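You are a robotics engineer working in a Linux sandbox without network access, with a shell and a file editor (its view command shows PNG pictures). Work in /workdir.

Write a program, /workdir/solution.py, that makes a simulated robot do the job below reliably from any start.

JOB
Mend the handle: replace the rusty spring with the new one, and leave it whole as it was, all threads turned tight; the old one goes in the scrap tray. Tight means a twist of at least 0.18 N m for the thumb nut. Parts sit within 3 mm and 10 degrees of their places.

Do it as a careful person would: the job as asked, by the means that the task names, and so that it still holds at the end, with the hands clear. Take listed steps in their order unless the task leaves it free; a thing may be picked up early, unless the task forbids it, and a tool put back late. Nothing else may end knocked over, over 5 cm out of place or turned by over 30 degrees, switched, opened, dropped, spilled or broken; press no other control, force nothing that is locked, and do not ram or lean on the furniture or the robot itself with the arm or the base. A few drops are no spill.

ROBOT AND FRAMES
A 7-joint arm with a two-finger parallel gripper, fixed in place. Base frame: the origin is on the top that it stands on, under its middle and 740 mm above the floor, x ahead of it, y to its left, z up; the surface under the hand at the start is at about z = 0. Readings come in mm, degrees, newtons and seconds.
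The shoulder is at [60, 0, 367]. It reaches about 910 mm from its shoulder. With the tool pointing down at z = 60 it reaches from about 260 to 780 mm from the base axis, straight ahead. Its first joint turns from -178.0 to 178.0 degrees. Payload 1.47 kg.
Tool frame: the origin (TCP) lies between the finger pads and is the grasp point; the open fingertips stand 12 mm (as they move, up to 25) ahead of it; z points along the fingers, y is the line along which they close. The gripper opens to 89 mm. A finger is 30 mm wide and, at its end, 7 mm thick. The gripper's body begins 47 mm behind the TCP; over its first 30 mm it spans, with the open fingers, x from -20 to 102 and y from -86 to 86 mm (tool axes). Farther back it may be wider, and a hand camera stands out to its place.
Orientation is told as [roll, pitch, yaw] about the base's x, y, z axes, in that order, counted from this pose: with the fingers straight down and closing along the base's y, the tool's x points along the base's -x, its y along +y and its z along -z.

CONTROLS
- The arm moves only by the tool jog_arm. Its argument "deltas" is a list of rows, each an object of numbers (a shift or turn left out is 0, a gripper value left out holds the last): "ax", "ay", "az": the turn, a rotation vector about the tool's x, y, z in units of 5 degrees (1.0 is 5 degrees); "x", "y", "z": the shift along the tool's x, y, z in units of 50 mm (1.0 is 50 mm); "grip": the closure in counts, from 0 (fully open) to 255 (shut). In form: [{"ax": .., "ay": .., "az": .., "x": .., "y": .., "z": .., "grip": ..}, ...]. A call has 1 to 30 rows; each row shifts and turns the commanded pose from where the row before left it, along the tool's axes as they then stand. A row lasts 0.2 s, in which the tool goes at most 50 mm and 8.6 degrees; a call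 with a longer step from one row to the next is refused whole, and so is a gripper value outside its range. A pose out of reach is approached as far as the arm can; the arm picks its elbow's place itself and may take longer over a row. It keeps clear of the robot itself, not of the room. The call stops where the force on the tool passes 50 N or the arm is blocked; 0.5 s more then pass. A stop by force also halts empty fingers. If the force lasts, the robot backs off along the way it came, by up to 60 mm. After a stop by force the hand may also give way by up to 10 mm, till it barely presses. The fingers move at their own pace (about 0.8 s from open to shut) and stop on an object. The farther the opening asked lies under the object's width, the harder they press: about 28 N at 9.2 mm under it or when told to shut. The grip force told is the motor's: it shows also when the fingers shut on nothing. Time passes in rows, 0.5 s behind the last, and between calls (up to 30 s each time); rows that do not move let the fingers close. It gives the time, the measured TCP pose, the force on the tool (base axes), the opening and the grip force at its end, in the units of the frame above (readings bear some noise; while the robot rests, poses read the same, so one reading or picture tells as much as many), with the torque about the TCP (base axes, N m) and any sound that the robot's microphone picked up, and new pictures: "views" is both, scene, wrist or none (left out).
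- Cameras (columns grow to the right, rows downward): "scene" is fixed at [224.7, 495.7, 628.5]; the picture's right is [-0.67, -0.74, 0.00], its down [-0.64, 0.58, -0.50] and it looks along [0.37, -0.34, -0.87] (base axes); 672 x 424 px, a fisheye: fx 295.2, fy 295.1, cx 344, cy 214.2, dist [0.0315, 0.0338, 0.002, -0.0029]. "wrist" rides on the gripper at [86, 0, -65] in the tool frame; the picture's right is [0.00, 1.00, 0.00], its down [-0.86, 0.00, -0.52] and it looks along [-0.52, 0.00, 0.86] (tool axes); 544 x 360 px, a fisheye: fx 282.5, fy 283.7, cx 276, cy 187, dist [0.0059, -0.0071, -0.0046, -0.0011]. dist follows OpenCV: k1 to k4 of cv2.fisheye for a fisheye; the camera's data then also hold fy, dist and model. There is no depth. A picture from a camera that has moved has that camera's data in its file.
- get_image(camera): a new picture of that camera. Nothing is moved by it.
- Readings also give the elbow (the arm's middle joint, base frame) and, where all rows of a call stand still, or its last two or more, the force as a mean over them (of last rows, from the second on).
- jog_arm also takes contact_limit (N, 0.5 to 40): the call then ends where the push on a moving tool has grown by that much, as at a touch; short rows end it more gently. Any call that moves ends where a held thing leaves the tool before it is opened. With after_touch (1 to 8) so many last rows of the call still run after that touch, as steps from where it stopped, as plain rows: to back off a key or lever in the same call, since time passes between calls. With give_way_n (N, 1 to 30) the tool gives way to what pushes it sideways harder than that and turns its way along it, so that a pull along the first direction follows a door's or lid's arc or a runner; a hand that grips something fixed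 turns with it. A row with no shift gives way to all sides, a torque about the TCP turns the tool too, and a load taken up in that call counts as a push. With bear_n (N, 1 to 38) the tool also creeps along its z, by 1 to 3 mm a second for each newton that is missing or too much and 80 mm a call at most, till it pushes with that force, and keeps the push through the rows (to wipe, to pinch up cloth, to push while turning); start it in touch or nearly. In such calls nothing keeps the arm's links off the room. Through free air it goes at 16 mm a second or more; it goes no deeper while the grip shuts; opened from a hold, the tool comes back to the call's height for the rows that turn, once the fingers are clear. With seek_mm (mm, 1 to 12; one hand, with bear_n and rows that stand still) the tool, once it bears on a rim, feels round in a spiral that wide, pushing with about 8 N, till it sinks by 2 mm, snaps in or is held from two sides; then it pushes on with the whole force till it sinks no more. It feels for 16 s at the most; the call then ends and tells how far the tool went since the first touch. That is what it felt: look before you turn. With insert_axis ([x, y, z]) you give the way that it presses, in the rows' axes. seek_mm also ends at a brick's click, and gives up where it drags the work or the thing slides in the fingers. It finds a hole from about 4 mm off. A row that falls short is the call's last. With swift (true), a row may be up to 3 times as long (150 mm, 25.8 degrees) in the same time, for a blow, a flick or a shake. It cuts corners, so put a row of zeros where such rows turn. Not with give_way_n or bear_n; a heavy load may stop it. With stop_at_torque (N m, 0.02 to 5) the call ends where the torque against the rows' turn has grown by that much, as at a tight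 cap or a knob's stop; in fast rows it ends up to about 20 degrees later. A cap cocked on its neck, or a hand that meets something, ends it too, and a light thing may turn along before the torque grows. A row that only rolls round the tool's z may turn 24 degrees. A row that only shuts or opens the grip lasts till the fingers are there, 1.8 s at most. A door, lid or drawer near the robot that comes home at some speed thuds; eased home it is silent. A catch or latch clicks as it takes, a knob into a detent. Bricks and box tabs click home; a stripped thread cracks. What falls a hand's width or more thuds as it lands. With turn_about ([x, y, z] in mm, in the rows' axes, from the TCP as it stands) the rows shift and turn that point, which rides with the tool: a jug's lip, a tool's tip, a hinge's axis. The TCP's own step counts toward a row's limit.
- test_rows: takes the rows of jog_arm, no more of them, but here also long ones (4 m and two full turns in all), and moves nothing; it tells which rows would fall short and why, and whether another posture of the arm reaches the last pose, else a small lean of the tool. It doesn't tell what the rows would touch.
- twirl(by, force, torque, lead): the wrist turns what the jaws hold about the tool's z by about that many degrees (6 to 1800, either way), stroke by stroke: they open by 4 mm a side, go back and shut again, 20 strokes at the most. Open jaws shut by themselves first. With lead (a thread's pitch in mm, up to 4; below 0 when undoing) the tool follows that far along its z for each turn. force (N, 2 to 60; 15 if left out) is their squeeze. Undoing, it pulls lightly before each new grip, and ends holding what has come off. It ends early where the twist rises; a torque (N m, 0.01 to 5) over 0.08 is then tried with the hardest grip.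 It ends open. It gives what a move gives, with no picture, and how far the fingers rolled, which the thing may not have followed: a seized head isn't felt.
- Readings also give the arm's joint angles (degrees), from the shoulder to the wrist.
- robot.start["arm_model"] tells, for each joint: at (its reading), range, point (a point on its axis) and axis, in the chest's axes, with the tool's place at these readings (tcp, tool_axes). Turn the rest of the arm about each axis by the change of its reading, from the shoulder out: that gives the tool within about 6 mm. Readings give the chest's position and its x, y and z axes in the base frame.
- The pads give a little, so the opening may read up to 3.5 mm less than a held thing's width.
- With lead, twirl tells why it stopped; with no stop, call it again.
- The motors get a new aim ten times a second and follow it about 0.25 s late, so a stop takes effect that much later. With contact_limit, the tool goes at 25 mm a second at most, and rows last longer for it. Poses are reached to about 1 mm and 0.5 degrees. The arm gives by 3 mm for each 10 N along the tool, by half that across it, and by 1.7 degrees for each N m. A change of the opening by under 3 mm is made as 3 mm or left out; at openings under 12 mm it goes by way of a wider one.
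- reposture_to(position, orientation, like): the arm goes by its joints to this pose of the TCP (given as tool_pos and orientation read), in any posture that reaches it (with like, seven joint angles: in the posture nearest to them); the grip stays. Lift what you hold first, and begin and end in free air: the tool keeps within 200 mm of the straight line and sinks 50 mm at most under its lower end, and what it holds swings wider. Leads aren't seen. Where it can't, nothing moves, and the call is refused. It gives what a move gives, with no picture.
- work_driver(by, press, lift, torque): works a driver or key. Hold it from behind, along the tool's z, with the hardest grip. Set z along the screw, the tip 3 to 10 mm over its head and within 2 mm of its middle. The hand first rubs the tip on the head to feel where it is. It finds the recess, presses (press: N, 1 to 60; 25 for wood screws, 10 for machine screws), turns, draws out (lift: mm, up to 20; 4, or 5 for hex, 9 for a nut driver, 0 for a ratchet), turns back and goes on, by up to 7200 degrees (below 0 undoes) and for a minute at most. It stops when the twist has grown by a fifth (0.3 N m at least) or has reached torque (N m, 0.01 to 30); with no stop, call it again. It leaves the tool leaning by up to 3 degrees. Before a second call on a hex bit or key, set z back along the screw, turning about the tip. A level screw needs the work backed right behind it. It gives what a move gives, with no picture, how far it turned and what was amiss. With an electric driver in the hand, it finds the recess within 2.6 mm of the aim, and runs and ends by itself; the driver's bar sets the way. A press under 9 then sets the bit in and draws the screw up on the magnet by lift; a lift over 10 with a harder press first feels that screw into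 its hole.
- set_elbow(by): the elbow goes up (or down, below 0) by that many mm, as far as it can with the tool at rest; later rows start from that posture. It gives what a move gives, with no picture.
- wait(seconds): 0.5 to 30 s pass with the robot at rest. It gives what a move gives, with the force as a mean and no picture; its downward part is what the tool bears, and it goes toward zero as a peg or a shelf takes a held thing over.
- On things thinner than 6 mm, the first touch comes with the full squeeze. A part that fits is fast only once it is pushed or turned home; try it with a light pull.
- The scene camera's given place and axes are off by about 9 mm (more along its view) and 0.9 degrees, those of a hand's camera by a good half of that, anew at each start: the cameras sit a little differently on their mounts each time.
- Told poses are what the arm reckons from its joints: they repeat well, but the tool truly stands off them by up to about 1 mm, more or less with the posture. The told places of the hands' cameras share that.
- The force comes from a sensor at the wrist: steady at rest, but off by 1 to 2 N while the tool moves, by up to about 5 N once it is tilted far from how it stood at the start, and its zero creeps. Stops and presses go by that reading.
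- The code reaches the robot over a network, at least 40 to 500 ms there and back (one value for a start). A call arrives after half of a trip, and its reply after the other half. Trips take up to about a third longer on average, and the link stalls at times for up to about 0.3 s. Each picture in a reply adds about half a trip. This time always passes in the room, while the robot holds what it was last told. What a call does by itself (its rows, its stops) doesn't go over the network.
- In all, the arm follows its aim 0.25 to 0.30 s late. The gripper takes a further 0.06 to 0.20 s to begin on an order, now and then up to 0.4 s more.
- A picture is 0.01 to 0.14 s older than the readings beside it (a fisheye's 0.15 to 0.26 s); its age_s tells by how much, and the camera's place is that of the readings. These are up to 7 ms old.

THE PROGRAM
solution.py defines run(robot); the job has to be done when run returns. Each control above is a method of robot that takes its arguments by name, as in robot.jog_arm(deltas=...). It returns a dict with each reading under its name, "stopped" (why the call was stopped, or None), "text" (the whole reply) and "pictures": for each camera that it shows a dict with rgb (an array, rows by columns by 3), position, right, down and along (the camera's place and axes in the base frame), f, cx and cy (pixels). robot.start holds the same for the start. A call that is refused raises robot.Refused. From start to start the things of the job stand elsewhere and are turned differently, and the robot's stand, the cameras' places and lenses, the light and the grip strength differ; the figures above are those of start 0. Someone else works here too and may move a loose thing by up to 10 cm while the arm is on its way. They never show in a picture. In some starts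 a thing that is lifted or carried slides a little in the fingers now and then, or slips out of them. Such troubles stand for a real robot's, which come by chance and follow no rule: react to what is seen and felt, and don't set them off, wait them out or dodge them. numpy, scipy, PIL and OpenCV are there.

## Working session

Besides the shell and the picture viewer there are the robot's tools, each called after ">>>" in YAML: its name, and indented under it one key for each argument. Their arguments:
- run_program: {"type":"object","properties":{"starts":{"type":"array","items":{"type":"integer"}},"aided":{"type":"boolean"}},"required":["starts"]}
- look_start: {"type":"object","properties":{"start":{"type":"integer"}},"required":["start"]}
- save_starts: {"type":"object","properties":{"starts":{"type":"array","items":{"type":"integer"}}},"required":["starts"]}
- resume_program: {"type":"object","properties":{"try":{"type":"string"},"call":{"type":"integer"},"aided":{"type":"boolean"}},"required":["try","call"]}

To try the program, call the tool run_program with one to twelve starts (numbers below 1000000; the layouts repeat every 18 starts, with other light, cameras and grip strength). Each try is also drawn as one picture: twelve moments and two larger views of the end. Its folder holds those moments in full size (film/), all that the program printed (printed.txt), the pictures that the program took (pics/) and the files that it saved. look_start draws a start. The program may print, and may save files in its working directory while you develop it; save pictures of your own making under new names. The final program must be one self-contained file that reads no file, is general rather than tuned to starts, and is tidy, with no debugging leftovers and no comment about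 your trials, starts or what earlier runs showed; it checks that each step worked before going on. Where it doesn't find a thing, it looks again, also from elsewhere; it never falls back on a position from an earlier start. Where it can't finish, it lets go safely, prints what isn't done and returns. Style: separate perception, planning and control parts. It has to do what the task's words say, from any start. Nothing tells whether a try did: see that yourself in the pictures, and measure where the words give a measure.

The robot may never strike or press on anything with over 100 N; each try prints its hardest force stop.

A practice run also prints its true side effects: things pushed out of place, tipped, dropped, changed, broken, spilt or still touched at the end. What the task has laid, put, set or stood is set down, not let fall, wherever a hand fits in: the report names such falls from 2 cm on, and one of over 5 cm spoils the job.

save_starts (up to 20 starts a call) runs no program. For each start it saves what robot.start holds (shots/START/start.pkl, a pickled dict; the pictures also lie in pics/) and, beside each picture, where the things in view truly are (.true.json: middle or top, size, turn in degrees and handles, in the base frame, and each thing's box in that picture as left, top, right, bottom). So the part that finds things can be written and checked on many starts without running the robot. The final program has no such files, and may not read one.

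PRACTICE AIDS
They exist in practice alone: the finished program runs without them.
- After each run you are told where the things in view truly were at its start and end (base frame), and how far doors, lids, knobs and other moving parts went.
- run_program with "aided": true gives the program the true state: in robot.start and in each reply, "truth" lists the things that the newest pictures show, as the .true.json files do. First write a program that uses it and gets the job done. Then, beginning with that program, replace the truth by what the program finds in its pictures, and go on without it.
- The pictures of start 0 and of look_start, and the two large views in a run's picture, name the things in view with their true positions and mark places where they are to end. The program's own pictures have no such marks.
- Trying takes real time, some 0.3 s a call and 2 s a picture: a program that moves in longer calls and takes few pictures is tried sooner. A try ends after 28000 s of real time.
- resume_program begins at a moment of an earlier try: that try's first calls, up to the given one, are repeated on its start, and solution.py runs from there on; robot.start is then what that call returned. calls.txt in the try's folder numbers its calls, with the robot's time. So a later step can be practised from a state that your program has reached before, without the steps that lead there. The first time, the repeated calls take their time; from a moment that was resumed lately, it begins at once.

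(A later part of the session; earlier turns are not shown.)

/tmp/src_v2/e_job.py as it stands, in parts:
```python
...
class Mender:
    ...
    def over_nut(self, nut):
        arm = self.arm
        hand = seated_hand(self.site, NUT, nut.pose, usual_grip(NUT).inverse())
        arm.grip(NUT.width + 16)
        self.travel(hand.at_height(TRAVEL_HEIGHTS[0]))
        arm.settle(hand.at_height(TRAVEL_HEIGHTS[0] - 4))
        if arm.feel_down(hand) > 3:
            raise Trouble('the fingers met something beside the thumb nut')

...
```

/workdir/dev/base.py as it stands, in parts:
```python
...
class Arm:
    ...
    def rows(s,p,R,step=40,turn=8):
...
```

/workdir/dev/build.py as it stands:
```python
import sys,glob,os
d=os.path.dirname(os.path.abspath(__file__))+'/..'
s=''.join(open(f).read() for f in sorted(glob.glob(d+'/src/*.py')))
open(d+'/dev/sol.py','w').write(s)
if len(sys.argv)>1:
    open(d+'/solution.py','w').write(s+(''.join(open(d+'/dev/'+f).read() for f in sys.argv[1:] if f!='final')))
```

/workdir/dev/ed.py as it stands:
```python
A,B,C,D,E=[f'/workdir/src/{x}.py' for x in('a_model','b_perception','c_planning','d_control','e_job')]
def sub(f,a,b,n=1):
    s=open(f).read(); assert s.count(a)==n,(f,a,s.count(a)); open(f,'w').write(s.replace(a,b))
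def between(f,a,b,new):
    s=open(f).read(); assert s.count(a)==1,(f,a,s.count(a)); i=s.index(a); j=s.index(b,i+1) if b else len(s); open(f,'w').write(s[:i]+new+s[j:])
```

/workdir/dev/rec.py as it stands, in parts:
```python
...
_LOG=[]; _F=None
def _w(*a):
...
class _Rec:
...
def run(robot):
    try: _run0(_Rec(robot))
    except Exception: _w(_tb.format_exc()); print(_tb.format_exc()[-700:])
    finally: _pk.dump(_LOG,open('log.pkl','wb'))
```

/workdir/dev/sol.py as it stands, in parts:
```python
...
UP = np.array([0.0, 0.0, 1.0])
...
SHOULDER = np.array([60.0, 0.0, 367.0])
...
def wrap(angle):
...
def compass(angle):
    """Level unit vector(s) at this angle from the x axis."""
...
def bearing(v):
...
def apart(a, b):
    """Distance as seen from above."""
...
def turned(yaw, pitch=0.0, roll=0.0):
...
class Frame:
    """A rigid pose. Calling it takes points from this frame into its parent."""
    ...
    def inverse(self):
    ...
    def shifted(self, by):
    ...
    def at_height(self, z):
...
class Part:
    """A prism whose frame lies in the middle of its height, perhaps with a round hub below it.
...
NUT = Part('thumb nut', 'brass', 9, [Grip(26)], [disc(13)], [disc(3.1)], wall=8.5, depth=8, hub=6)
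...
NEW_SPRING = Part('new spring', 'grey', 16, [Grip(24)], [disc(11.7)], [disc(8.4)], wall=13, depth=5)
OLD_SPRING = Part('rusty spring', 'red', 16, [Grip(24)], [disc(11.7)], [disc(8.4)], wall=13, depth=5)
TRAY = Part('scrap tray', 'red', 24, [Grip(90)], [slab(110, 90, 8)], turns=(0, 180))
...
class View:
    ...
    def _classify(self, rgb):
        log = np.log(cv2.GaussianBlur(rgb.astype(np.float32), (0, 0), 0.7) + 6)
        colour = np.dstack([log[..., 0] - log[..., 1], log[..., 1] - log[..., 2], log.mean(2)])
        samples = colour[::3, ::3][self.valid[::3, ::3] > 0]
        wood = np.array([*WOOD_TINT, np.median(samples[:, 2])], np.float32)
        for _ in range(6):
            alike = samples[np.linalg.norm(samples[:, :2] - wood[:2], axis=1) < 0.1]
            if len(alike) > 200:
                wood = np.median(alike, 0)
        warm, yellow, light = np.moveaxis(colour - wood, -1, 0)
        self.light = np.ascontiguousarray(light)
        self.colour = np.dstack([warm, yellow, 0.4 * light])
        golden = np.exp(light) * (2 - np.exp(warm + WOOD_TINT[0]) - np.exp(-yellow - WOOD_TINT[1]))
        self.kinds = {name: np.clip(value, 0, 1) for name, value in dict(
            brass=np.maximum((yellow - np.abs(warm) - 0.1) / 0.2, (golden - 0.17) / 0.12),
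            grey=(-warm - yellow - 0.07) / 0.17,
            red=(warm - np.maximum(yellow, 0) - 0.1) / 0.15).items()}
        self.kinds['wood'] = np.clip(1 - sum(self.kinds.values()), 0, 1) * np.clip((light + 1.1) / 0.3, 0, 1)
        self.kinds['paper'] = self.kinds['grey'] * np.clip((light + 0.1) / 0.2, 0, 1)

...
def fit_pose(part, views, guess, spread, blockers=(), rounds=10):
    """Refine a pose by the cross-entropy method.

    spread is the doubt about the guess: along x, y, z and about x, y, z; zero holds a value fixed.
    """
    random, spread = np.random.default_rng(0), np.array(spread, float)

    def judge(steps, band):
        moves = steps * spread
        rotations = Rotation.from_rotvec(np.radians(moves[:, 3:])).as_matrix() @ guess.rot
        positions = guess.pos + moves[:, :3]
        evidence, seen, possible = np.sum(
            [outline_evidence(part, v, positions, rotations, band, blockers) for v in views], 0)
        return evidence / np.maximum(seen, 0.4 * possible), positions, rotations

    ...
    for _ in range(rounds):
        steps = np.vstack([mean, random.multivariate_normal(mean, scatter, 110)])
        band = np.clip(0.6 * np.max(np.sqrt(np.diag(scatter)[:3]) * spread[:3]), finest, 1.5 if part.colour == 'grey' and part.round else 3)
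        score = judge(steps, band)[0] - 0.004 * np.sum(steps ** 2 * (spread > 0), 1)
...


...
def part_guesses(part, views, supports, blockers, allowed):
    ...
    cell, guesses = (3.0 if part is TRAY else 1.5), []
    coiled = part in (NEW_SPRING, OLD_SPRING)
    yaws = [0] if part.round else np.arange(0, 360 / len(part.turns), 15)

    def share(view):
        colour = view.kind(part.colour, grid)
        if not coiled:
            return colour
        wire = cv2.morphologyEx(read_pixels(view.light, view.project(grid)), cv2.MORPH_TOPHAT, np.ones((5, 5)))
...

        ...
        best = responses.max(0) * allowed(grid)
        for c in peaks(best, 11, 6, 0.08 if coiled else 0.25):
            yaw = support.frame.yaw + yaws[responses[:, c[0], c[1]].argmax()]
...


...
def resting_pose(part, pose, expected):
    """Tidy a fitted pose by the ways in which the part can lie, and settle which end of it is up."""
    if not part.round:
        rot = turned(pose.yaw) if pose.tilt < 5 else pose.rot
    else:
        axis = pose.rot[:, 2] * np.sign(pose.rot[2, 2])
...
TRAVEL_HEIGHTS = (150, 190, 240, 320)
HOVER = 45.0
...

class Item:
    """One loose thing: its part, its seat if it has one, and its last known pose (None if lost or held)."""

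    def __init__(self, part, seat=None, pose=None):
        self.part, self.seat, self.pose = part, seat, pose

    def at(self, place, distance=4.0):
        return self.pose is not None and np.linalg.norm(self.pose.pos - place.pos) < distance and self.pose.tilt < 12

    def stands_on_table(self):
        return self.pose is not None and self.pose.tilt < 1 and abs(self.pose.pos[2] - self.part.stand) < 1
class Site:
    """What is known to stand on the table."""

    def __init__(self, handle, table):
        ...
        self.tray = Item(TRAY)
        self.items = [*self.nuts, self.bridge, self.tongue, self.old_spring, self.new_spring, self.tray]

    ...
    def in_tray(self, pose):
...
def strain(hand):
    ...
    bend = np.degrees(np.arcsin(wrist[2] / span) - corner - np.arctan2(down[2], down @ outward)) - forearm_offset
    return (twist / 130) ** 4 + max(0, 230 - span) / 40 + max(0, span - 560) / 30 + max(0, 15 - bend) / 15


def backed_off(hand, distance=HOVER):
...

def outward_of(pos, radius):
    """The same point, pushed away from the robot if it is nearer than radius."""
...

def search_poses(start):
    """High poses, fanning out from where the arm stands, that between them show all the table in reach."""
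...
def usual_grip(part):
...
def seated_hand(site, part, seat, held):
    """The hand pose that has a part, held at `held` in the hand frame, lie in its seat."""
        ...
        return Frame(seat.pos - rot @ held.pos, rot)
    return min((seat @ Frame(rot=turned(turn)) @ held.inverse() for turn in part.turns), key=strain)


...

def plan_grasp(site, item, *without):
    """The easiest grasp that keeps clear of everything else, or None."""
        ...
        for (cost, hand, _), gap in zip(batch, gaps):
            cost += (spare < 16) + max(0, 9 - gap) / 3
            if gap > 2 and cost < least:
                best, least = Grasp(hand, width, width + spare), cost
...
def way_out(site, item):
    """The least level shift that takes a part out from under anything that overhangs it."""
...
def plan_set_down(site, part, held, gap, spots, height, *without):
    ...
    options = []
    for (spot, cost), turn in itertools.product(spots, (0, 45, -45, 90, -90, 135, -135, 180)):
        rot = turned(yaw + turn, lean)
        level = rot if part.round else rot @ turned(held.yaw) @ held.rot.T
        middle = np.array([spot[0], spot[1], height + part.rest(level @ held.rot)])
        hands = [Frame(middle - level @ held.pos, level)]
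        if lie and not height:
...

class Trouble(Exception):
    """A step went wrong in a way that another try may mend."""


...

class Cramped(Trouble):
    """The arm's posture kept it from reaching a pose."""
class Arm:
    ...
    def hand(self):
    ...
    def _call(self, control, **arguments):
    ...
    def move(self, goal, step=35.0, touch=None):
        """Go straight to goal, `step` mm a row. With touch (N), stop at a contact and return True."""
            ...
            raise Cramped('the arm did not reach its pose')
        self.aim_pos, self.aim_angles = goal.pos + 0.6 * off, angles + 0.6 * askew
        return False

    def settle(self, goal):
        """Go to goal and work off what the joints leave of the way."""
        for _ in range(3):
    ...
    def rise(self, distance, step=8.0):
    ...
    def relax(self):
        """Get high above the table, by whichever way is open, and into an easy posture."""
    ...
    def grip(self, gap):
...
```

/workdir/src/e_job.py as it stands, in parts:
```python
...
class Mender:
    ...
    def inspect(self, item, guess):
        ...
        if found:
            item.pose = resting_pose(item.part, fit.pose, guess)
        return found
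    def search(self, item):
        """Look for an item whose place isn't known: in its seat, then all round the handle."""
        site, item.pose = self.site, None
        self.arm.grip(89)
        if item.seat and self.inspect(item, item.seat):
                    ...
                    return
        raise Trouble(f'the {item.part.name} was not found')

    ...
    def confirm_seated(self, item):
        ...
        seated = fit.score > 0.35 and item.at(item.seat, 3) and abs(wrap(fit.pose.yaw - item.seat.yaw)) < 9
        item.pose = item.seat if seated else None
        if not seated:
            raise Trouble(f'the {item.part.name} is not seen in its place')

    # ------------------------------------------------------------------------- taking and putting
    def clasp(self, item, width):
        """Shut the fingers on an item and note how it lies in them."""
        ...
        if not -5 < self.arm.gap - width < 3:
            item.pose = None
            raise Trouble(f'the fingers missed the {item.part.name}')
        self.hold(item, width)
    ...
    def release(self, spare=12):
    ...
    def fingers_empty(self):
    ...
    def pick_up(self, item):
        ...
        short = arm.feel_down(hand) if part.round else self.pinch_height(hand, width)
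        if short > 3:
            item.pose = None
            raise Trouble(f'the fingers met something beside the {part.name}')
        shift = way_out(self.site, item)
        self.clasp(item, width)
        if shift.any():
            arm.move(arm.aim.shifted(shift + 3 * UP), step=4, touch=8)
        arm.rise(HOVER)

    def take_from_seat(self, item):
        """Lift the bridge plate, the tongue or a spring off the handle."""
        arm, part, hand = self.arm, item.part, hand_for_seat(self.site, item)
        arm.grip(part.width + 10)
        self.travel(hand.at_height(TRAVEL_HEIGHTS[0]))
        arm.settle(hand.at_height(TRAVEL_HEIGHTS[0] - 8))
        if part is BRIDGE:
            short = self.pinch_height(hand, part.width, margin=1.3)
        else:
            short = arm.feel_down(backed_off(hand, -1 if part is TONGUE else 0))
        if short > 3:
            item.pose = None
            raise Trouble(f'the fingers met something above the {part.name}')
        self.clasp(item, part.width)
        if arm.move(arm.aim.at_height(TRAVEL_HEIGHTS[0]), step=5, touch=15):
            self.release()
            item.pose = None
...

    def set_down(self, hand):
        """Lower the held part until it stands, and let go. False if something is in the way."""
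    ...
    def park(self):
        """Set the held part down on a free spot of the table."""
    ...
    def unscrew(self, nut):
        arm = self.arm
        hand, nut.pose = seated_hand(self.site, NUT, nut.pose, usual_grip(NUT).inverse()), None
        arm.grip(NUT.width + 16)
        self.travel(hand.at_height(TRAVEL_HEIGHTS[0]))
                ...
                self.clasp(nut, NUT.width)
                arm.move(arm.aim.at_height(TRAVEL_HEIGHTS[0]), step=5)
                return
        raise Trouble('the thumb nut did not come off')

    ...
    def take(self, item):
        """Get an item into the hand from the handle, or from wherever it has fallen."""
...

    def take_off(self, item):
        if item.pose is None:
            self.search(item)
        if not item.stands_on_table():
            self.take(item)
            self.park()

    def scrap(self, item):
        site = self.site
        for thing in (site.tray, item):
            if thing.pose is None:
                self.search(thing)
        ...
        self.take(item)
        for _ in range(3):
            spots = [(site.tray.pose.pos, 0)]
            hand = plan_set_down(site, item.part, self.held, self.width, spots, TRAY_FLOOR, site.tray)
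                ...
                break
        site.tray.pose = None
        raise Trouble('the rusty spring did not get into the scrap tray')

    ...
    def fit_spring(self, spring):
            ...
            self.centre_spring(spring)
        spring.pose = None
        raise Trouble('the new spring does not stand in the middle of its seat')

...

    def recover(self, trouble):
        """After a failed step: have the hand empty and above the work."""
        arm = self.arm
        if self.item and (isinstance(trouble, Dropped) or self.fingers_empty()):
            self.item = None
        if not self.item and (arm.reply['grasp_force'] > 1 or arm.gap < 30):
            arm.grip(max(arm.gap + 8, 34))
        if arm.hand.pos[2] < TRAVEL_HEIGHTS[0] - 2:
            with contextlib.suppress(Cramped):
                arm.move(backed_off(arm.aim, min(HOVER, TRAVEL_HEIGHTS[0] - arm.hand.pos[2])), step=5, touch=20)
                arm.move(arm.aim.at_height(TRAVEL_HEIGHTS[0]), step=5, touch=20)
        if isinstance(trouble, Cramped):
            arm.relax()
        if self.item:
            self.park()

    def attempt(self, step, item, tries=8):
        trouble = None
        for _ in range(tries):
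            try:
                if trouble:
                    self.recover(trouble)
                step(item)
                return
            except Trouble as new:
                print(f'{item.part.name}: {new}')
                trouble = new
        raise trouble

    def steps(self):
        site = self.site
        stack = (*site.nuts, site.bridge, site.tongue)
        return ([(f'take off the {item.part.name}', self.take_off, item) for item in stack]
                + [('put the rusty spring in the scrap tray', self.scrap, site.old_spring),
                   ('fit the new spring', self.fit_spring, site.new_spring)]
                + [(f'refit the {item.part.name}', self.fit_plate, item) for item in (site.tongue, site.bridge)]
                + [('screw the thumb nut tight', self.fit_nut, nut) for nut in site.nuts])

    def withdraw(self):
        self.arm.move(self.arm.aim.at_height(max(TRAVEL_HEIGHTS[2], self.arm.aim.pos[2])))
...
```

```bash
cd /workdir/dev; cat > e2.py <<'EOF'
from ed import *
import re
# rust colour
sub(A,"OLD_SPRING = Part('rusty spring', 'red',","OLD_SPRING = Part('rusty spring', 'rust',")
sub(B,'''        self.kinds['paper'] =''','''        self.kinds['rust'] = np.clip(np.minimum(warm - np.maximum(yellow, 0) - 0.08, yellow + 0.1) / 0.1, 0, 1)
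        self.kinds['paper'] =''')
sub(B,"    coiled = part in (NEW_SPRING, OLD_SPRING)\n","    shiny = part is NEW_SPRING\n")
sub(B,"        if not coiled:\n","        if not shiny:\n")
sub(B,"0.08 if coiled else 0.25","0.08 if shiny else 0.25")
sub(B,"1.5 if part.colour == 'grey' and part.round else 3)","1.5 if part is NEW_SPRING else 3)")
sub(B,'''        rot = turned(pose.yaw) if pose.tilt < 5 else pose.rot
''','''        turn = min(part.turns, key=lambda t: abs(wrap(pose.yaw + t - expected.yaw)))
        rot = (turned(pose.yaw) if pose.tilt < 5 else pose.rot) @ turned(turn)
''')
# items remember where they were
between(C,'class Item:','    def at(self','''class Item:
    """One loose thing: its part, its seat if it has one, and its pose (None while it is lost or held)."""

    def __init__(self, part, seat=None, pose=None):
        self.part, self.seat, self.pose, self.last_pose = part, seat, pose, pose

    def lose(self, last_pose=None):
        self.pose, self.last_pose = None, last_pose or self.pose or self.last_pose

''')
sub(C,'''        self.items = [*self.nuts,''','''        self.bumps = []
        self.items = [*self.nuts,''')
sub(C,'''    """What is known to stand on the table."""''','''    """What is known to stand on the table. bumps are hand poses in which the fingers met something unseen."""''')
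sub(C,'''    return (twist / 130) ** 4 + max(0, 230 - span) / 40 + max(0, span - 560) / 30 + max(0, 15 - bend) / 15
''','''    sideways = abs(np.cross(outward, down)[2])
    return (twist / 130) ** 4 + max(0, 230 - span) / 40 + max(0, span - 560) / 30 + max(0, 15 - bend) / 15 + sideways
''')
between(C,'def outward_of(','def search_poses','''def within_reach(pos, nearest):
    """The same point, moved toward or away from the robot until the hand can stand over it with ease."""
    radius = apart(pos, SHOULDER)
    return pos + compass(bearing(pos - SHOULDER)) * (np.clip(radius, nearest, 660) - radius)


''')
sub(C,"outward_of(","within_reach(",2)
sub(C,'''    return min((seat @ Frame(rot=turned(turn)) @ held.inverse() for turn in part.turns), key=strain)
''','''    return seat @ held.inverse()
''')
sub(C,'''            cost += (spare < 16) + max(0, 9 - gap) / 3
''','''            cost += (spare < 16) + max(0, 9 - gap) / 3 + 4 * sum(much_alike(hand, bump) for bump in site.bumps)
''')
sub(C,'''def plan_grasp(''','''def much_alike(hand, other):
    """Whether two hand poses have the fingertips in nearly the same places."""
    tips = np.array([[0, -20, -24], [0, 20, -24]])
    return min(apart(hand(tips), other(tips[::order])).max() for order in (1, -1)) < 12


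def plan_grasp(''')
sub(C,'''    for (spot, cost), turn in itertools.product(spots, (0, 45, -45, 90, -90, 135, -135, 180)):
        rot = turned(yaw + turn, lean)
''','''    for (spot, cost), turn in itertools.product(spots, (0, 45, -45, 90, -90, 135, -135, 180)):
        stretch = np.interp(apart(spot, SHOULDER), [670, 720], [0, 9]) * part.round
        outward = bearing(spot - SHOULDER)
        rot = turned(outward, -stretch) @ turned(yaw + turn - outward, lean)
''')
# elbow
sub(D,'''        self.aim_pos, self.aim_angles = goal.pos + 0.6 * off, angles + 0.6 * askew
        return False
''','''        self.aim_pos, self.aim_angles = goal.pos + 0.6 * off, angles + 0.6 * askew
        if not touch and self.reply['elbow'][2] < LOWEST_ELBOW:
            self._call(self.robot.set_elbow, by=150)
        return False
''')
sub(D,'''

class Trouble(''','''
LOWEST_ELBOW = 400.0


class Trouble(''')
s=open(E).read()
s=s.replace("            item.pose = None\n","            item.lose()\n").replace("        item.pose = None\n","        item.lose()\n").replace("        spring.pose = None\n","        spring.lose()\n").replace("        site.tray.pose = None\n","        site.tray.lose()\n")
open(E,'w').write(s)
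sub(E,"resting_pose(item.part, fit.pose, guess)","resting_pose(item.part, fit.pose, item.pose or item.last_pose or guess)")
sub(E,'''        site, item.pose = self.site, None
''','''        site = self.site
        item.lose()
''')
sub(E,'''        item.pose = item.seat if seated else None
        if not seated:
''','''        item.pose = item.seat
        if not seated:
            item.lose()
''')
sub(E,'''        if short > 3:
            item.lose()
            raise Trouble(f'the fingers met something beside the {part.name}')
        shift = way_out(self.site, item)
        self.clasp(item, width)
        if shift.any():
            arm.move(arm.aim.shifted(shift + 3 * UP), step=4, touch=8)
        arm.rise(HOVER)
''','''        if short > 3:
            self.site.bumps.append(hand)
            item.lose()
            raise Trouble(f'the fingers met something beside the {part.name}')
        shift, on_handle = way_out(self.site, item), item.pose.pos[2] > 60
        self.clasp(item, width)
        if shift.any():
            arm.move(arm.aim.shifted(shift + 3 * UP), step=4, touch=8)
        if on_handle:
            self.lift_off()
        else:
            arm.rise(HOVER)

    def lift_off(self):
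        """Draw the held part straight up, clear of the spindle and the studs."""
        item, aim = self.item, self.arm.aim
        if self.arm.move(aim.at_height(max(TRAVEL_HEIGHTS[0], aim.pos[2] + 15)), step=5, touch=15):
            self.release()
            item.lose()
            raise Trouble(f'the {item.part.name} stuck on its way up')
''')
between(E,'''        if arm.move(arm.aim.at_height(TRAVEL_HEIGHTS[0]), step=5, touch=15):
            self.release()''','    def set_down','''        self.lift_off()

''')
sub(E,'''                arm.move(arm.aim.at_height(TRAVEL_HEIGHTS[0]), step=5)
                return
''','''                self.lift_off()
                return
''')
sub(E,'''        hand, nut.pose = seated_hand(self.site, NUT, nut.pose, usual_grip(NUT).inverse()), None
''','''        hand = seated_hand(self.site, NUT, nut.pose, usual_grip(NUT).inverse())
        nut.lose()
''')
between(E,'    def take_off(','        for _ in range(3):\n            spots','''    def take_off(self, item):
        if not item.stands_on_table():
            self.take(item)
            self.park()

    def scrap(self, item):
        site = self.site
        if site.in_tray(item.pose) and plan_grasp(site, item) is None:
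            return
        self.take(item)
''')
between(E,'    def recover(','    def steps(','''    def recover(self, trouble):
        """After a failed step: have the hand empty and above the work."""
        arm = self.arm
        if self.item and (isinstance(trouble, Dropped) or self.fingers_empty()):
            self.item.lose(arm.hand @ self.held)
            self.item = None
        if not self.item and (arm.reply['grasp_force'] > 1 or arm.gap < 30):
            arm.grip(max(arm.gap + 8, 34))
        if arm.hand.pos[2] < TRAVEL_HEIGHTS[0] - 2:
            with contextlib.suppress(Cramped):
                arm.move(backed_off(arm.aim, min(HOVER, TRAVEL_HEIGHTS[0] - arm.hand.pos[2])), step=5, touch=20)
                arm.move(arm.aim.at_height(TRAVEL_HEIGHTS[0]), step=5, touch=20)
        if isinstance(trouble, Cramped):
            arm.relax()
        if self.item:
            self.park()

    def find_lost(self, needed):
        """Search for whatever is lost; only the loss of the needed items holds up the work."""
        for item in self.site.items:
            if item.pose is None:
                with contextlib.nullcontext() if item in needed else contextlib.suppress(NotFound):
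                    self.search(item)

    def attempt(self, step, item, tries=8):
        trouble = None
        for _ in range(tries):
            try:
                if trouble:
                    self.recover(trouble)
                self.find_lost(needed=(item, self.site.tray) if step == self.scrap else (item,))
                step(item)
                return
            except Trouble as new:
                print(f'{item.part.name}: {new}')
                trouble = new
        raise trouble

''')
sub(E,"        raise Trouble(f'the {item.part.name} was not found')","        raise NotFound(f'the {item.part.name} was not found')")
sub(D,'''class Cramped(''','''class NotFound(Trouble):
    """A search has shown no sign of a thing."""


class Cramped(''')
EOF
python3 e2.py; grep -n "pose = None\|, None" ../src/e_job.py
cat > drop.py <<'EOF'


# ---- development: practise recovery by letting go of carried parts at random
_RNG=None; _P=0.13
_get0=_Rec.__getattr__
def _get(s,name):
    f=_get0(s,name)
    if name!='jog_arm': return f
    def g(**k):
        global _RNG
        if _RNG is None: _RNG=np.random.default_rng(int(abs(np.sum(s.start['pictures']['wrist']['rgb'].astype(int))))+_SEED)
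        last=_LOG[-1][2]; rows=k['deltas']; fr=_sys._getframe(1); m=None
        while fr:
            if isinstance(fr.f_locals.get('self'),Mender): m=fr.f_locals['self']; break
            fr=fr.f_back
        path=sum(np.linalg.norm([r.get(a,0) for a in 'xyz']) for r in rows)*50
        if m and m.item and path>25 and 'x' in rows[0] and getattr(s,'drops',0)<7 and _RNG.random()<_P:
            s.drops=getattr(s,'drops',0)+1
            j=int(_RNG.integers(len(rows))); rows=[dict(r) for r in rows[:j+3]]; rows[j]['grip']=int((88.9-last['finger_gap']-12)/.349)
            _w('   # INJECT',m.item.part.name); f(**{**k,'deltas':rows}); r=dict(f(deltas=[dict(grip=215),{},{}]))
            r['stopped']='the held thing left the tool'; _LOG[-1][2]['stopped']=r['stopped']; return r
        return f(**k)
    return g
_Rec.__getattr__=_get
_SEED=1
EOF
cd ..; python3 dev/build.py rec.py drop.py; cd dev; python3 -c "import sol"
```

```text
14:        self.item, self.held, self.width = None, None, 0.0
63:                item.pose = next((fit.pose for fit in self.candidates(item, views)), None)
146:        item, self.item = self.item, None
303:            tries = [(Frame(offset), None) for offset in probing_offsets(1.0 if part is NUT else 2.0)]
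393:            seen = next((fit.pose for fit in self.candidates(site.tray, [self.look()])), None)
```

>>> run_program:
  starts: [35,22,36,38,41,49,50,52]
  aided: true

```text
start 35: the program ran to its end; ended at 340 s after 38 calls; force stops 0; side effects: hd nut1 is still touched; picture: runs/018_start35/film.png
truly, at the start (base frame, mm): spring seat middle [547.0, 217.0, 65.0], turned -135.0 degrees; new spring middle [650.0, 270.0, 12.0], turned -143.0 degrees; latch tongue middle [554.0, 210.0, 87.0], turned -135.0 degrees; bridge plate middle [547.0, 217.0, 92.0], turned -135.0 degrees; thumb nut middle [572.0, 243.0, 102.0], turned -135.0 degrees; thumb nut middle [521.0, 192.0, 102.0], turned -135.0 degrees; handle scrap top [667.0, 387.0, 4.0], turned -132.0 degrees; green lock lever middle [204.0, -51.0, 23.0], turned -135.0 degrees; blue lock lever middle [246.0, -93.0, 23.0], turned -135.0 degrees; red lock lever middle [289.0, -136.0, 23.0], turned -135.0 degrees
truly, at the end (base frame, mm): spring seat middle [547.0, 217.0, 65.0], turned -135.0 degrees; new spring middle [650.0, 270.0, 12.0], turned -143.0 degrees; latch tongue middle [554.0, 210.0, 87.0], turned -135.0 degrees; bridge plate middle [547.0, 217.0, 92.0], turned -135.0 degrees; thumb nut middle [572.0, 243.0, 102.0], turned -135.0 degrees; thumb nut middle [521.0, 191.0, 129.0], turned 1.0 degrees; handle scrap top [667.0, 387.0, 4.0], turned -132.0 degrees; scrap tray middle [667.0, 387.0, 12.0], turned -132.0 degrees; handle leaflet middle [698.0, -44.0, 133.0], turned -135.0 degrees; blue lock lever middle [246.0, -93.0, 23.0], turned -135.0 degrees; green lock lever middle [204.0, -51.0, 23.0], turned -135.0 degrees; red lock lever middle [289.0, -136.0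, 23.0], turned -135.0 degrees
~^^^^^^^^^^^^^^^^^^
  File "solution.py", line 1147, in travel
    self.arm.move(waypoint, 25 if self.item else 35)
    ~~~~~~~~~~~~~^^^^^^^^^^^^^^^^^^^^^^^^^^^^^^^^^^^
  File "solution.py", line 1049, in move
    stopped = self._call(self.robot.jog_arm, deltas=rows[first:first + 30], **guard)
  File "solution.py", line 1025, in _call
    self.reply = control(**arguments)
                 ~~~~~~~^^^^^^^^^^^^^
  File "solution.py", line 1705, in g
    if m and m.item and path>25 and 'x' in rows[0] and getattr(s,'drops',0)<7 and _RNG.random()<_P:
                                                       ^^^^^^^^^^^^^^^^^^^^^^
TypeError: '<' not supported between instances of 'function' and 'int'

start 22: the program ran to its end; ended at 254 s after 35 calls; force stops 0; side effects: hd nut1 is still touched; picture: runs/018_start22/film.png
truly, at the start (base frame, mm): spring seat middle [441.0, 40.0, 65.0], turned -135.0 degrees; new spring middle [336.0, -114.0, 8.0], turned -100.0 degrees; latch tongue middle [448.0, 33.0, 87.0], turned -135.0 degrees; bridge plate middle [441.0, 40.0, 92.0], turned -135.0 degrees; thumb nut middle [466.0, 66.0, 102.0], turned -135.0 degrees; thumb nut middle [415.0, 15.0, 102.0], turned -135.0 degrees; rusty spring middle [441.0, 40.0, 77.0], turned -135.0 degrees; handle scrap top [561.0, 210.0, 4.0], turned -132.0 degrees; handle leaflet middle [568.0, -211.0, 133.0], turned -137.0 degrees
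truly, at the end (base frame, mm): spring seat middle [441.0, 40.0, 65.0], turned -135.0 degrees; new spring middle [336.0, -114.0, 8.0], turned -100.0 degrees; latch tongue middle [448.0, 33.0, 87.0], turned -135.0 degrees; bridge plate middle [441.0, 40.0, 92.0], turned -135.0 degrees; thumb nut middle [466.0, 66.0, 102.0], turned -135.0 degrees; thumb nut middle [415.0, 14.0, 129.0], turned 25.0 degrees; rusty spring middle [441.0, 40.0, 77.0], turned -135.0 degrees; handle scrap top [561.0, 210.0, 4.0], turned -132.0 degrees; handle leaflet middle [568.0, -211.0, 133.0], turned -137.0 degrees; scrap tray middle [561.0, 210.0, 12.0], turned -132.0 degrees; red lock lever middle [183.0, -313.0, 23.0], turned -135.0 degrees
~^^^^^^^^^^^^^^^^^^
  File "solution.py", line 1147, in travel
    self.arm.move(waypoint, 25 if self.item else 35)
    ~~~~~~~~~~~~~^^^^^^^^^^^^^^^^^^^^^^^^^^^^^^^^^^^
  File "solution.py", line 1049, in move
    stopped = self._call(self.robot.jog_arm, deltas=rows[first:first + 30], **guard)
  File "solution.py", line 1025, in _call
    self.reply = control(**arguments)
                 ~~~~~~~^^^^^^^^^^^^^
  File "solution.py", line 1705, in g
    if m and m.item and path>25 and 'x' in rows[0] and getattr(s,'drops',0)<7 and _RNG.random()<_P:
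                                                       ^^^^^^^^^^^^^^^^^^^^^^
TypeError: '<' not supported between instances of 'function' and 'int'

start 36: the program ran to its end; ended at 253 s after 36 calls; force stops 0; side effects: hd nut1 is still touched; picture: runs/018_start36/film.png
truly, at the start (base frame, mm): spring seat middle [441.0, 40.0, 65.0], turned -135.0 degrees; new spring middle [494.0, 161.0, 8.0], turned -41.0 degrees; latch tongue middle [448.0, 33.0, 87.0], turned -135.0 degrees; bridge plate middle [441.0, 40.0, 92.0], turned -135.0 degrees; thumb nut middle [466.0, 66.0, 102.0], turned -135.0 degrees; thumb nut middle [415.0, 15.0, 102.0], turned -135.0 degrees; rusty spring middle [441.0, 40.0, 77.0], turned -135.0 degrees; handle scrap top [561.0, 210.0, 4.0], turned -132.0 degrees; scrap tray middle [561.0, 210.0, 12.0], turned -132.0 degrees; handle leaflet middle [563.0, -108.0, 133.0], turned -134.0 degrees
truly, at the end (base frame, mm): spring seat middle [441.0, 40.0, 65.0], turned -135.0 degrees; new spring middle [494.0, 161.0, 8.0], turned -41.0 degrees; latch tongue middle [448.0, 33.0, 87.0], turned -135.0 degrees; bridge plate middle [441.0, 40.0, 92.0], turned -135.0 degrees; thumb nut middle [466.0, 66.0, 102.0], turned -135.0 degrees; thumb nut middle [416.0, 15.0, 129.0], turned -25.0 degrees; rusty spring middle [441.0, 40.0, 77.0], turned -135.0 degrees; handle scrap top [561.0, 210.0, 4.0], turned -132.0 degrees; handle leaflet middle [563.0, -108.0, 133.0], turned -134.0 degrees; scrap tray middle [561.0, 210.0, 12.0], turned -132.0 degrees; blue lock lever middle [140.0, -270.0, 23.0], turned -135.0 degrees; red lock lever middle [183.0, -313.0, 23.0], turned -135.0 degrees
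~^^^^^^^^^^^^^^^^^^
  File "solution.py", line 1147, in travel
    self.arm.move(waypoint, 25 if self.item else 35)
    ~~~~~~~~~~~~~^^^^^^^^^^^^^^^^^^^^^^^^^^^^^^^^^^^
  File "solution.py", line 1049, in move
    stopped = self._call(self.robot.jog_arm, deltas=rows[first:first + 30], **guard)
  File "solution.py", line 1025, in _call
    self.reply = control(**arguments)
                 ~~~~~~~^^^^^^^^^^^^^
  File "solution.py", line 1705, in g
    if m and m.item and path>25 and 'x' in rows[0] and getattr(s,'drops',0)<7 and _RNG.random()<_P:
                                                       ^^^^^^^^^^^^^^^^^^^^^^
TypeError: '<' not supported between instances of 'function' and 'int'

start 38: the program ran to its end; ended at 262 s after 36 calls; force stops 0; side effects: hd nut1 is still touched; picture: runs/018_start38/film.png
truly, at the start (base frame, mm): spring seat middle [283.0, 390.0, 65.0], turned -90.0 degrees; new spring middle [322.0, 250.0, 8.0], turned -151.0 degrees; latch tongue middle [293.0, 390.0, 87.0], turned -90.0 degrees; bridge plate middle [283.0, 390.0, 92.0], turned -90.0 degrees; thumb nut middle [283.0, 426.0, 102.0], turned -90.0 degrees; thumb nut middle [283.0, 354.0, 102.0], turned -90.0 degrees; rusty spring middle [283.0, 390.0, 77.0], turned -90.0 degrees; handle scrap top [248.0, 595.0, 4.0], turned -87.0 degrees; scrap tray middle [248.0, 595.0, 12.0], turned -87.0 degrees
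truly, at the end (base frame, mm): new spring middle [322.0, 250.0, 8.0], turned -151.0 degrees; latch tongue middle [293.0, 390.0, 87.0], turned -90.0 degrees; bridge plate middle [283.0, 390.0, 92.0], turned -90.0 degrees; thumb nut middle [283.0, 426.0, 102.0], turned -90.0 degrees; thumb nut middle [283.0, 354.0, 131.0], turned 80.0 degrees; handle scrap top [248.0, 595.0, 4.0], turned -87.0 degrees; handle leaflet middle [530.0, 475.0, 133.0], turned -81.0 degrees; scrap tray middle [248.0, 595.0, 12.0], turned -87.0 degrees; blue lock lever middle [290.0, -42.0, 23.0], turned -90.0 degrees; green lock lever middle [230.0, -42.0, 23.0], turned -90.0 degrees; red lock lever middle [351.0, -42.0, 23.0], turned -90.0 degrees
~^^^^^^^^^^^^^^^^^^
  File "solution.py", line 1147, in travel
    self.arm.move(waypoint, 25 if self.item else 35)
    ~~~~~~~~~~~~~^^^^^^^^^^^^^^^^^^^^^^^^^^^^^^^^^^^
  File "solution.py", line 1049, in move
    stopped = self._call(self.robot.jog_arm, deltas=rows[first:first + 30], **guard)
  File "solution.py", line 1025, in _call
    self.reply = control(**arguments)
                 ~~~~~~~^^^^^^^^^^^^^
  File "solution.py", line 1705, in g
    if m and m.item and path>25 and 'x' in rows[0] and getattr(s,'drops',0)<7 and _RNG.random()<_P:
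                                                       ^^^^^^^^^^^^^^^^^^^^^^
TypeError: '<' not supported between instances of 'function' and 'int'

start 41: the program ran to its end; ended at 250 s after 36 calls; force stops 0; side effects: hd nut1 is still touched; picture: runs/018_start41/film.png
truly, at the start (base frame, mm): spring seat middle [299.0, -30.0, 65.0], turned -135.0 degrees; new spring middle [295.0, 84.0, 8.0], turned -152.0 degrees; latch tongue middle [306.0, -38.0, 87.0], turned -135.0 degrees; bridge plate middle [299.0, -30.0, 92.0], turned -135.0 degrees; thumb nut middle [325.0, -5.0, 102.0], turned -135.0 degrees; thumb nut middle [274.0, -56.0, 102.0], turned -135.0 degrees; rusty spring middle [299.0, -30.0, 77.0], turned -135.0 degrees; handle scrap top [419.0, 139.0, 4.0], turned -132.0 degrees; scrap tray middle [419.0, 139.0, 12.0], turned -132.0 degrees
truly, at the end (base frame, mm): spring seat middle [299.0, -30.0, 65.0], turned -135.0 degrees; new spring middle [295.0, 84.0, 8.0], turned -152.0 degrees; latch tongue middle [306.0, -38.0, 87.0], turned -135.0 degrees; bridge plate middle [299.0, -30.0, 92.0], turned -135.0 degrees; thumb nut middle [325.0, -5.0, 102.0], turned -135.0 degrees; thumb nut middle [274.0, -56.0, 131.0], turned 6.0 degrees; rusty spring middle [299.0, -30.0, 77.0], turned -135.0 degrees; handle scrap top [419.0, 139.0, 4.0], turned -132.0 degrees; handle leaflet middle [476.0, -160.0, 133.0], turned -134.0 degrees; scrap tray middle [419.0, 139.0, 12.0], turned -132.0 degrees; blue lock lever middle [-2.0, -341.0, 23.0], turned -135.0 degrees; green lock lever middle [-44.0, -298.0, 23.0], turned -135.0 degrees; red lock lever middle [42.0, -384.0, 23.0], turned -135.0 degrees
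~^^^^^^^^^^^^^^^^^^
  File "solution.py", line 1147, in travel
    self.arm.move(waypoint, 25 if self.item else 35)
    ~~~~~~~~~~~~~^^^^^^^^^^^^^^^^^^^^^^^^^^^^^^^^^^^
  File "solution.py", line 1049, in move
    stopped = self._call(self.robot.jog_arm, deltas=rows[first:first + 30], **guard)
  File "solution.py", line 1025, in _call
    self.reply = control(**arguments)
                 ~~~~~~~^^^^^^^^^^^^^
  File "solution.py", line 1705, in g
    if m and m.item and path>25 and 'x' in rows[0] and getattr(s,'drops',0)<7 and _RNG.random()<_P:
                                                       ^^^^^^^^^^^^^^^^^^^^^^
TypeError: '<' not supported between instances of 'function' and 'int'

start 49: the program ran to its end; ended at 256 s after 37 calls; force stops 0; side effects: hd nut1 is still touched; picture: runs/018_start49/film.png
truly, at the start (base frame, mm): spring seat middle [183.0, 340.0, 65.0], turned -90.0 degrees; new spring middle [119.0, 275.0, 8.0], turned 72.0 degrees; latch tongue middle [193.0, 340.0, 87.0], turned -90.0 degrees; bridge plate middle [183.0, 340.0, 92.0], turned -90.0 degrees; thumb nut middle [183.0, 376.0, 102.0], turned -90.0 degrees; thumb nut middle [183.0, 304.0, 102.0], turned -90.0 degrees; handle scrap top [148.0, 545.0, 4.0], turned -87.0 degrees; scrap tray middle [148.0, 545.0, 12.0], turned -87.0 degrees; handle leaflet middle [422.0, 353.0, 133.0], turned -107.0 degrees
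truly, at the end (base frame, mm): spring seat middle [183.0, 340.0, 65.0], turned -90.0 degrees; new spring middle [119.0, 275.0, 8.0], turned 72.0 degrees; latch tongue middle [193.0, 340.0, 87.0], turned -90.0 degrees; bridge plate middle [183.0, 340.0, 92.0], turned -90.0 degrees; thumb nut middle [183.0, 376.0, 102.0], turned -90.0 degrees; thumb nut middle [182.0, 304.0, 131.0], turned 39.0 degrees; rusty spring middle [183.0, 340.0, 77.0], turned -90.0 degrees; handle scrap top [148.0, 545.0, 4.0], turned -87.0 degrees; handle leaflet middle [422.0, 353.0, 133.0], turned -107.0 degrees; scrap tray middle [148.0, 545.0, 12.0], turned -87.0 degrees; red lock lever middle [251.0, -92.0, 23.0], turned -90.0 degrees
~^^^^^^^^^^^^^^^^^^
  File "solution.py", line 1147, in travel
    self.arm.move(waypoint, 25 if self.item else 35)
    ~~~~~~~~~~~~~^^^^^^^^^^^^^^^^^^^^^^^^^^^^^^^^^^^
  File "solution.py", line 1049, in move
    stopped = self._call(self.robot.jog_arm, deltas=rows[first:first + 30], **guard)
  File "solution.py", line 1025, in _call
    self.reply = control(**arguments)
                 ~~~~~~~^^^^^^^^^^^^^
  File "solution.py", line 1705, in g
    if m and m.item and path>25 and 'x' in rows[0] and getattr(s,'drops',0)<7 and _RNG.random()<_P:
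                                                       ^^^^^^^^^^^^^^^^^^^^^^
TypeError: '<' not supported between instances of 'function' and 'int'

start 50: the program ran to its end; ended at 256 s after 38 calls; force stops 0; side effects: hd nut1 is still touched; picture: runs/018_start50/film.png
truly, at the start (base frame, mm): new spring middle [353.0, -251.0, 8.0], turned 3.0 degrees; latch tongue middle [240.0, -293.0, 87.0], turned 180.0 degrees; bridge plate middle [240.0, -283.0, 92.0], turned -180.0 degrees; thumb nut middle [276.0, -283.0, 102.0], turned -180.0 degrees; thumb nut middle [204.0, -283.0, 102.0], turned -180.0 degrees; handle scrap top [445.0, -248.0, 4.0], turned -177.0 degrees; scrap tray middle [445.0, -248.0, 12.0], turned -177.0 degrees; handle leaflet middle [230.0, -522.0, 133.0], turned 175.0 degrees
truly, at the end (base frame, mm): spring seat middle [240.0, -283.0, 65.0], turned 180.0 degrees; new spring middle [353.0, -251.0, 8.0], turned 3.0 degrees; latch tongue middle [240.0, -293.0, 87.0], turned 180.0 degrees; bridge plate middle [240.0, -283.0, 92.0], turned 180.0 degrees; thumb nut middle [276.0, -283.0, 102.0], turned -180.0 degrees; thumb nut middle [204.0, -282.0, 132.0], turned -41.0 degrees; rusty spring middle [240.0, -283.0, 77.0], turned 180.0 degrees; handle scrap top [445.0, -248.0, 4.0], turned -177.0 degrees; handle leaflet middle [230.0, -522.0, 133.0], turned 175.0 degrees; scrap tray middle [445.0, -248.0, 12.0], turned -177.0 degrees; green lock lever middle [-192.0, -230.0, 23.0], turned 180.0 degrees
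~^^^^^^^^^^^^^^^^^^
  File "solution.py", line 1147, in travel
    self.arm.move(waypoint, 25 if self.item else 35)
    ~~~~~~~~~~~~~^^^^^^^^^^^^^^^^^^^^^^^^^^^^^^^^^^^
  File "solution.py", line 1049, in move
    stopped = self._call(self.robot.jog_arm, deltas=rows[first:first + 30], **guard)
  File "solution.py", line 1025, in _call
    self.reply = control(**arguments)
                 ~~~~~~~^^^^^^^^^^^^^
  File "solution.py", line 1705, in g
    if m and m.item and path>25 and 'x' in rows[0] and getattr(s,'drops',0)<7 and _RNG.random()<_P:
                                                       ^^^^^^^^^^^^^^^^^^^^^^
TypeError: '<' not supported between instances of 'function' and 'int'

start 52: the program ran to its end; ended at 262 s after 37 calls; force stops 0; side effects: hd nut1 is still touched; picture: runs/018_start52/film.png
truly, at the start (base frame, mm): spring seat middle [370.0, 111.0, 65.0], turned -135.0 degrees; new spring middle [473.0, 121.0, 8.0], turned 83.0 degrees; latch tongue middle [377.0, 104.0, 87.0], turned -135.0 degrees; bridge plate middle [370.0, 111.0, 92.0], turned -135.0 degrees; thumb nut middle [395.0, 136.0, 102.0], turned -135.0 degrees; thumb nut middle [344.0, 85.0, 102.0], turned -135.0 degrees; handle scrap top [490.0, 281.0, 4.0], turned -132.0 degrees; scrap tray middle [490.0, 281.0, 12.0], turned -132.0 degrees; handle leaflet middle [614.0, 15.0, 133.0], turned -140.0 degrees
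truly, at the end (base frame, mm): spring seat middle [370.0, 111.0, 65.0], turned -135.0 degrees; new spring middle [473.0, 121.0, 8.0], turned 83.0 degrees; latch tongue middle [377.0, 104.0, 87.0], turned -135.0 degrees; bridge plate middle [370.0, 111.0, 92.0], turned -135.0 degrees; thumb nut middle [395.0, 136.0, 102.0], turned -135.0 degrees; thumb nut middle [344.0, 86.0, 132.0], turned -6.0 degrees; rusty spring middle [370.0, 111.0, 77.0], turned -135.0 degrees; handle scrap top [490.0, 281.0, 4.0], turned -132.0 degrees; handle leaflet middle [614.0, 15.0, 133.0], turned -140.0 degrees; scrap tray middle [490.0, 281.0, 12.0], turned -132.0 degrees; red lock lever middle [112.0, -242.0, 23.0], turned -135.0 degrees
~^^^^^^^^^^^^^^^^^^
  File "solution.py", line 1147, in travel
    self.arm.move(waypoint, 25 if self.item else 35)
    ~~~~~~~~~~~~~^^^^^^^^^^^^^^^^^^^^^^^^^^^^^^^^^^^
  File "solution.py", line 1049, in move
    stopped = self._call(self.robot.jog_arm, deltas=rows[first:first + 30], **guard)
  File "solution.py", line 1025, in _call
    self.reply = control(**arguments)
                 ~~~~~~~^^^^^^^^^^^^^
  File "solution.py", line 1705, in g
    if m and m.item and path>25 and 'x' in rows[0] and getattr(s,'drops',0)<7 and _RNG.random()<_P:
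                                                       ^^^^^^^^^^^^^^^^^^^^^^
TypeError: '<' not supported between instances of 'function' and 'int'
```

```bash
cd /workdir/dev; sed -i "s/getattr(s,'drops',0)<7/len(_DROPS)<7/; s/s.drops=getattr(s,'drops',0)+1/_DROPS.append(1)/; s/^_RNG=None;/_DROPS=[]; _RNG=None;/" drop.py; sed -i 's/print(_tb.format_exc()\[-700:\])/print(_tb.format_exc()[-250:])/' rec.py; cd ..; rm -rf runs/018*; python3 dev/build.py rec.py drop.py
```

```text
(no output)
```

>>> run_program:
  starts: [35,22,36,38]
  aided: true

```text
start 35: the program ran to its end; ended at 1775 s after 589 calls; force stops 0; side effects: none; picture: runs/019_start35/film.png
truly, at the start (base frame, mm): spring seat middle [547.0, 217.0, 65.0], turned -135.0 degrees; new spring middle [650.0, 270.0, 12.0], turned -143.0 degrees; latch tongue middle [554.0, 210.0, 87.0], turned -135.0 degrees; bridge plate middle [547.0, 217.0, 92.0], turned -135.0 degrees; thumb nut middle [572.0, 243.0, 102.0], turned -135.0 degrees; thumb nut middle [521.0, 192.0, 102.0], turned -135.0 degrees; handle scrap top [667.0, 387.0, 4.0], turned -132.0 degrees; green lock lever middle [204.0, -51.0, 23.0], turned -135.0 degrees; blue lock lever middle [246.0, -93.0, 23.0], turned -135.0 degrees; red lock lever middle [289.0, -136.0, 23.0], turned -135.0 degrees
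truly, at the end (base frame, mm): spring seat middle [546.0, 217.0, 65.0], turned -135.0 degrees; latch tongue middle [554.0, 210.0, 87.0], turned -136.0 degrees; bridge plate middle [546.0, 217.0, 92.0], turned -135.0 degrees; thumb nut middle [572.0, 243.0, 101.0], turned 36.0 degrees; thumb nut middle [521.0, 192.0, 102.0], turned 11.0 degrees; rusty spring middle [667.0, 388.0, 12.0], turned -135.0 degrees; handle scrap top [667.0, 387.0, 4.0], turned -132.0 degrees; scrap tray middle [667.0, 387.0, 12.0], turned -132.0 degrees; handle leaflet middle [698.0, -44.0, 133.0], turned -135.0 degrees
thumb nut: the part slipped out of the fingers
bridge plate: the part slipped out of the fingers
bridge plate: the part slipped out of the fingers
latch tongue: the part slipped out of the fingers
new spring: the part slipped out of the fingers
thumb nut: the part slipped out of the fingers
thumb nut: the part slipped out of the fingers
thumb nut: the part slipped out of the fingers
The handle is mended.

start 22: the program ran to its end; ended at 1784 s after 676 calls; force stops 0; side effects: none; picture: runs/019_start22/film.png
truly, at the start (base frame, mm): spring seat middle [441.0, 40.0, 65.0], turned -135.0 degrees; new spring middle [336.0, -114.0, 8.0], turned -100.0 degrees; latch tongue middle [448.0, 33.0, 87.0], turned -135.0 degrees; bridge plate middle [441.0, 40.0, 92.0], turned -135.0 degrees; thumb nut middle [466.0, 66.0, 102.0], turned -135.0 degrees; thumb nut middle [415.0, 15.0, 102.0], turned -135.0 degrees; rusty spring middle [441.0, 40.0, 77.0], turned -135.0 degrees; handle scrap top [561.0, 210.0, 4.0], turned -132.0 degrees; handle leaflet middle [568.0, -211.0, 133.0], turned -137.0 degrees
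truly, at the end (base frame, mm): spring seat middle [441.0, 41.0, 65.0], turned -135.0 degrees; new spring middle [440.0, 40.0, 77.0], turned -32.0 degrees; latch tongue middle [448.0, 33.0, 87.0], turned -136.0 degrees; bridge plate middle [441.0, 41.0, 92.0], turned -135.0 degrees; thumb nut middle [399.0, 109.0, 8.0], turned 71.0 degrees; thumb nut middle [415.0, 15.0, 102.0], turned -56.0 degrees; rusty spring middle [563.0, 212.0, 12.0], turned -131.0 degrees; handle scrap top [561.0, 210.0, 4.0], turned -132.0 degrees; scrap tray middle [561.0, 210.0, 12.0], turned -132.0 degrees; handle leaflet middle [568.0, -211.0, 133.0], turned -137.0 degrees
thumb nut: the part slipped out of the fingers
latch tongue: the part slipped out of the fingers
latch tongue: the part slipped out of the fingers
latch tongue: the part slipped out of the fingers
latch tongue: the part slipped out of the fingers
latch tongue: the part slipped out of the fingers
thumb nut: the part slipped out of the fingers
thumb nut: there is no room to grip the thumb nut
thumb nut: there is no room to grip the thumb nut
thumb nut: there is no room to grip the thumb nut
thumb nut: there is no room to grip the thumb nut
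thumb nut: there is no room to grip the thumb nut
thumb nut: there is no room to grip the thumb nut
thumb nut: there is no room to grip the thumb nut
Stopped because there is no room to grip the thumb nut. Not done: screw the thumb nut tight.

start 36: the program ran to its end; ended at 1700 s after 486 calls; force stops 0; side effects: none; picture: runs/019_start36/film.png
truly, at the start (base frame, mm): spring seat middle [441.0, 40.0, 65.0], turned -135.0 degrees; new spring middle [494.0, 161.0, 8.0], turned -41.0 degrees; latch tongue middle [448.0, 33.0, 87.0], turned -135.0 degrees; bridge plate middle [441.0, 40.0, 92.0], turned -135.0 degrees; thumb nut middle [466.0, 66.0, 102.0], turned -135.0 degrees; thumb nut middle [415.0, 15.0, 102.0], turned -135.0 degrees; rusty spring middle [441.0, 40.0, 77.0], turned -135.0 degrees; handle scrap top [561.0, 210.0, 4.0], turned -132.0 degrees; scrap tray middle [561.0, 210.0, 12.0], turned -132.0 degrees; handle leaflet middle [563.0, -108.0, 133.0], turned -134.0 degrees
truly, at the end (base frame, mm): latch tongue middle [448.0, 33.0, 87.0], turned -136.0 degrees; bridge plate middle [441.0, 40.0, 92.0], turned -135.0 degrees; thumb nut middle [466.0, 66.0, 101.0], turned -69.0 degrees; thumb nut middle [415.0, 15.0, 102.0], turned 133.0 degrees; rusty spring middle [562.0, 212.0, 12.0], turned -75.0 degrees; handle scrap top [561.0, 210.0, 4.0], turned -132.0 degrees; handle leaflet middle [563.0, -108.0, 133.0], turned -134.0 degrees; scrap tray middle [561.0, 210.0, 12.0], turned -132.0 degrees
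thumb nut: the part slipped out of the fingers
rusty spring: the part slipped out of the fingers
rusty spring: the part slipped out of the fingers
thumb nut: the part slipped out of the fingers
thumb nut: the part slipped out of the fingers
The handle is mended.

start 38: the program ran to its end; ended at 2165 s after 657 calls; force stops 0; side effects: none; picture: runs/019_start38/film.png
truly, at the start (base frame, mm): spring seat middle [283.0, 390.0, 65.0], turned -90.0 degrees; new spring middle [322.0, 250.0, 8.0], turned -151.0 degrees; latch tongue middle [293.0, 390.0, 87.0], turned -90.0 degrees; bridge plate middle [283.0, 390.0, 92.0], turned -90.0 degrees; thumb nut middle [283.0, 426.0, 102.0], turned -90.0 degrees; thumb nut middle [283.0, 354.0, 102.0], turned -90.0 degrees; rusty spring middle [283.0, 390.0, 77.0], turned -90.0 degrees; handle scrap top [248.0, 595.0, 4.0], turned -87.0 degrees; scrap tray middle [248.0, 595.0, 12.0], turned -87.0 degrees
truly, at the end (base frame, mm): latch tongue middle [293.0, 390.0, 87.0], turned -91.0 degrees; bridge plate middle [283.0, 391.0, 92.0], turned -90.0 degrees; thumb nut middle [283.0, 426.0, 101.0], turned -161.0 degrees; thumb nut middle [283.0, 354.0, 102.0], turned -7.0 degrees; rusty spring middle [249.0, 596.0, 12.0], turned -90.0 degrees; handle scrap top [248.0, 595.0, 4.0], turned -87.0 degrees; handle leaflet middle [530.0, 475.0, 133.0], turned -81.0 degrees; scrap tray middle [248.0, 595.0, 12.0], turned -87.0 degrees
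thumb nut: the part slipped out of the fingers
new spring: the part slipped out of the fingers
new spring: the part slipped out of the fingers
thumb nut: the part slipped out of the fingers
thumb nut: the part slipped out of the fingers
thumb nut: there is no room to grip the thumb nut
solution.py:1677: UserWarning: Gimbal lock detected. Setting third angle to zero since it is not possible to uniquely determine all angles.
  _spy('fit_pose',lambda a,r: None if len(a)>5 and a[5]==6 or a[0] is NUT and tuple(a[3][:3])==(1.5,1.5,0) else f'{a[0].name} n{len(a[1])} {_p(r.pose)} d{np.round(r.pose.pos-a[2].pos,1).tolist()} s{r.score:.2f}')
thumb nut: the arm did not reach its pose
thumb nut: the part slipped out of the fingers
thumb nut: the part slipped out of the fingers
The handle is mended.
```

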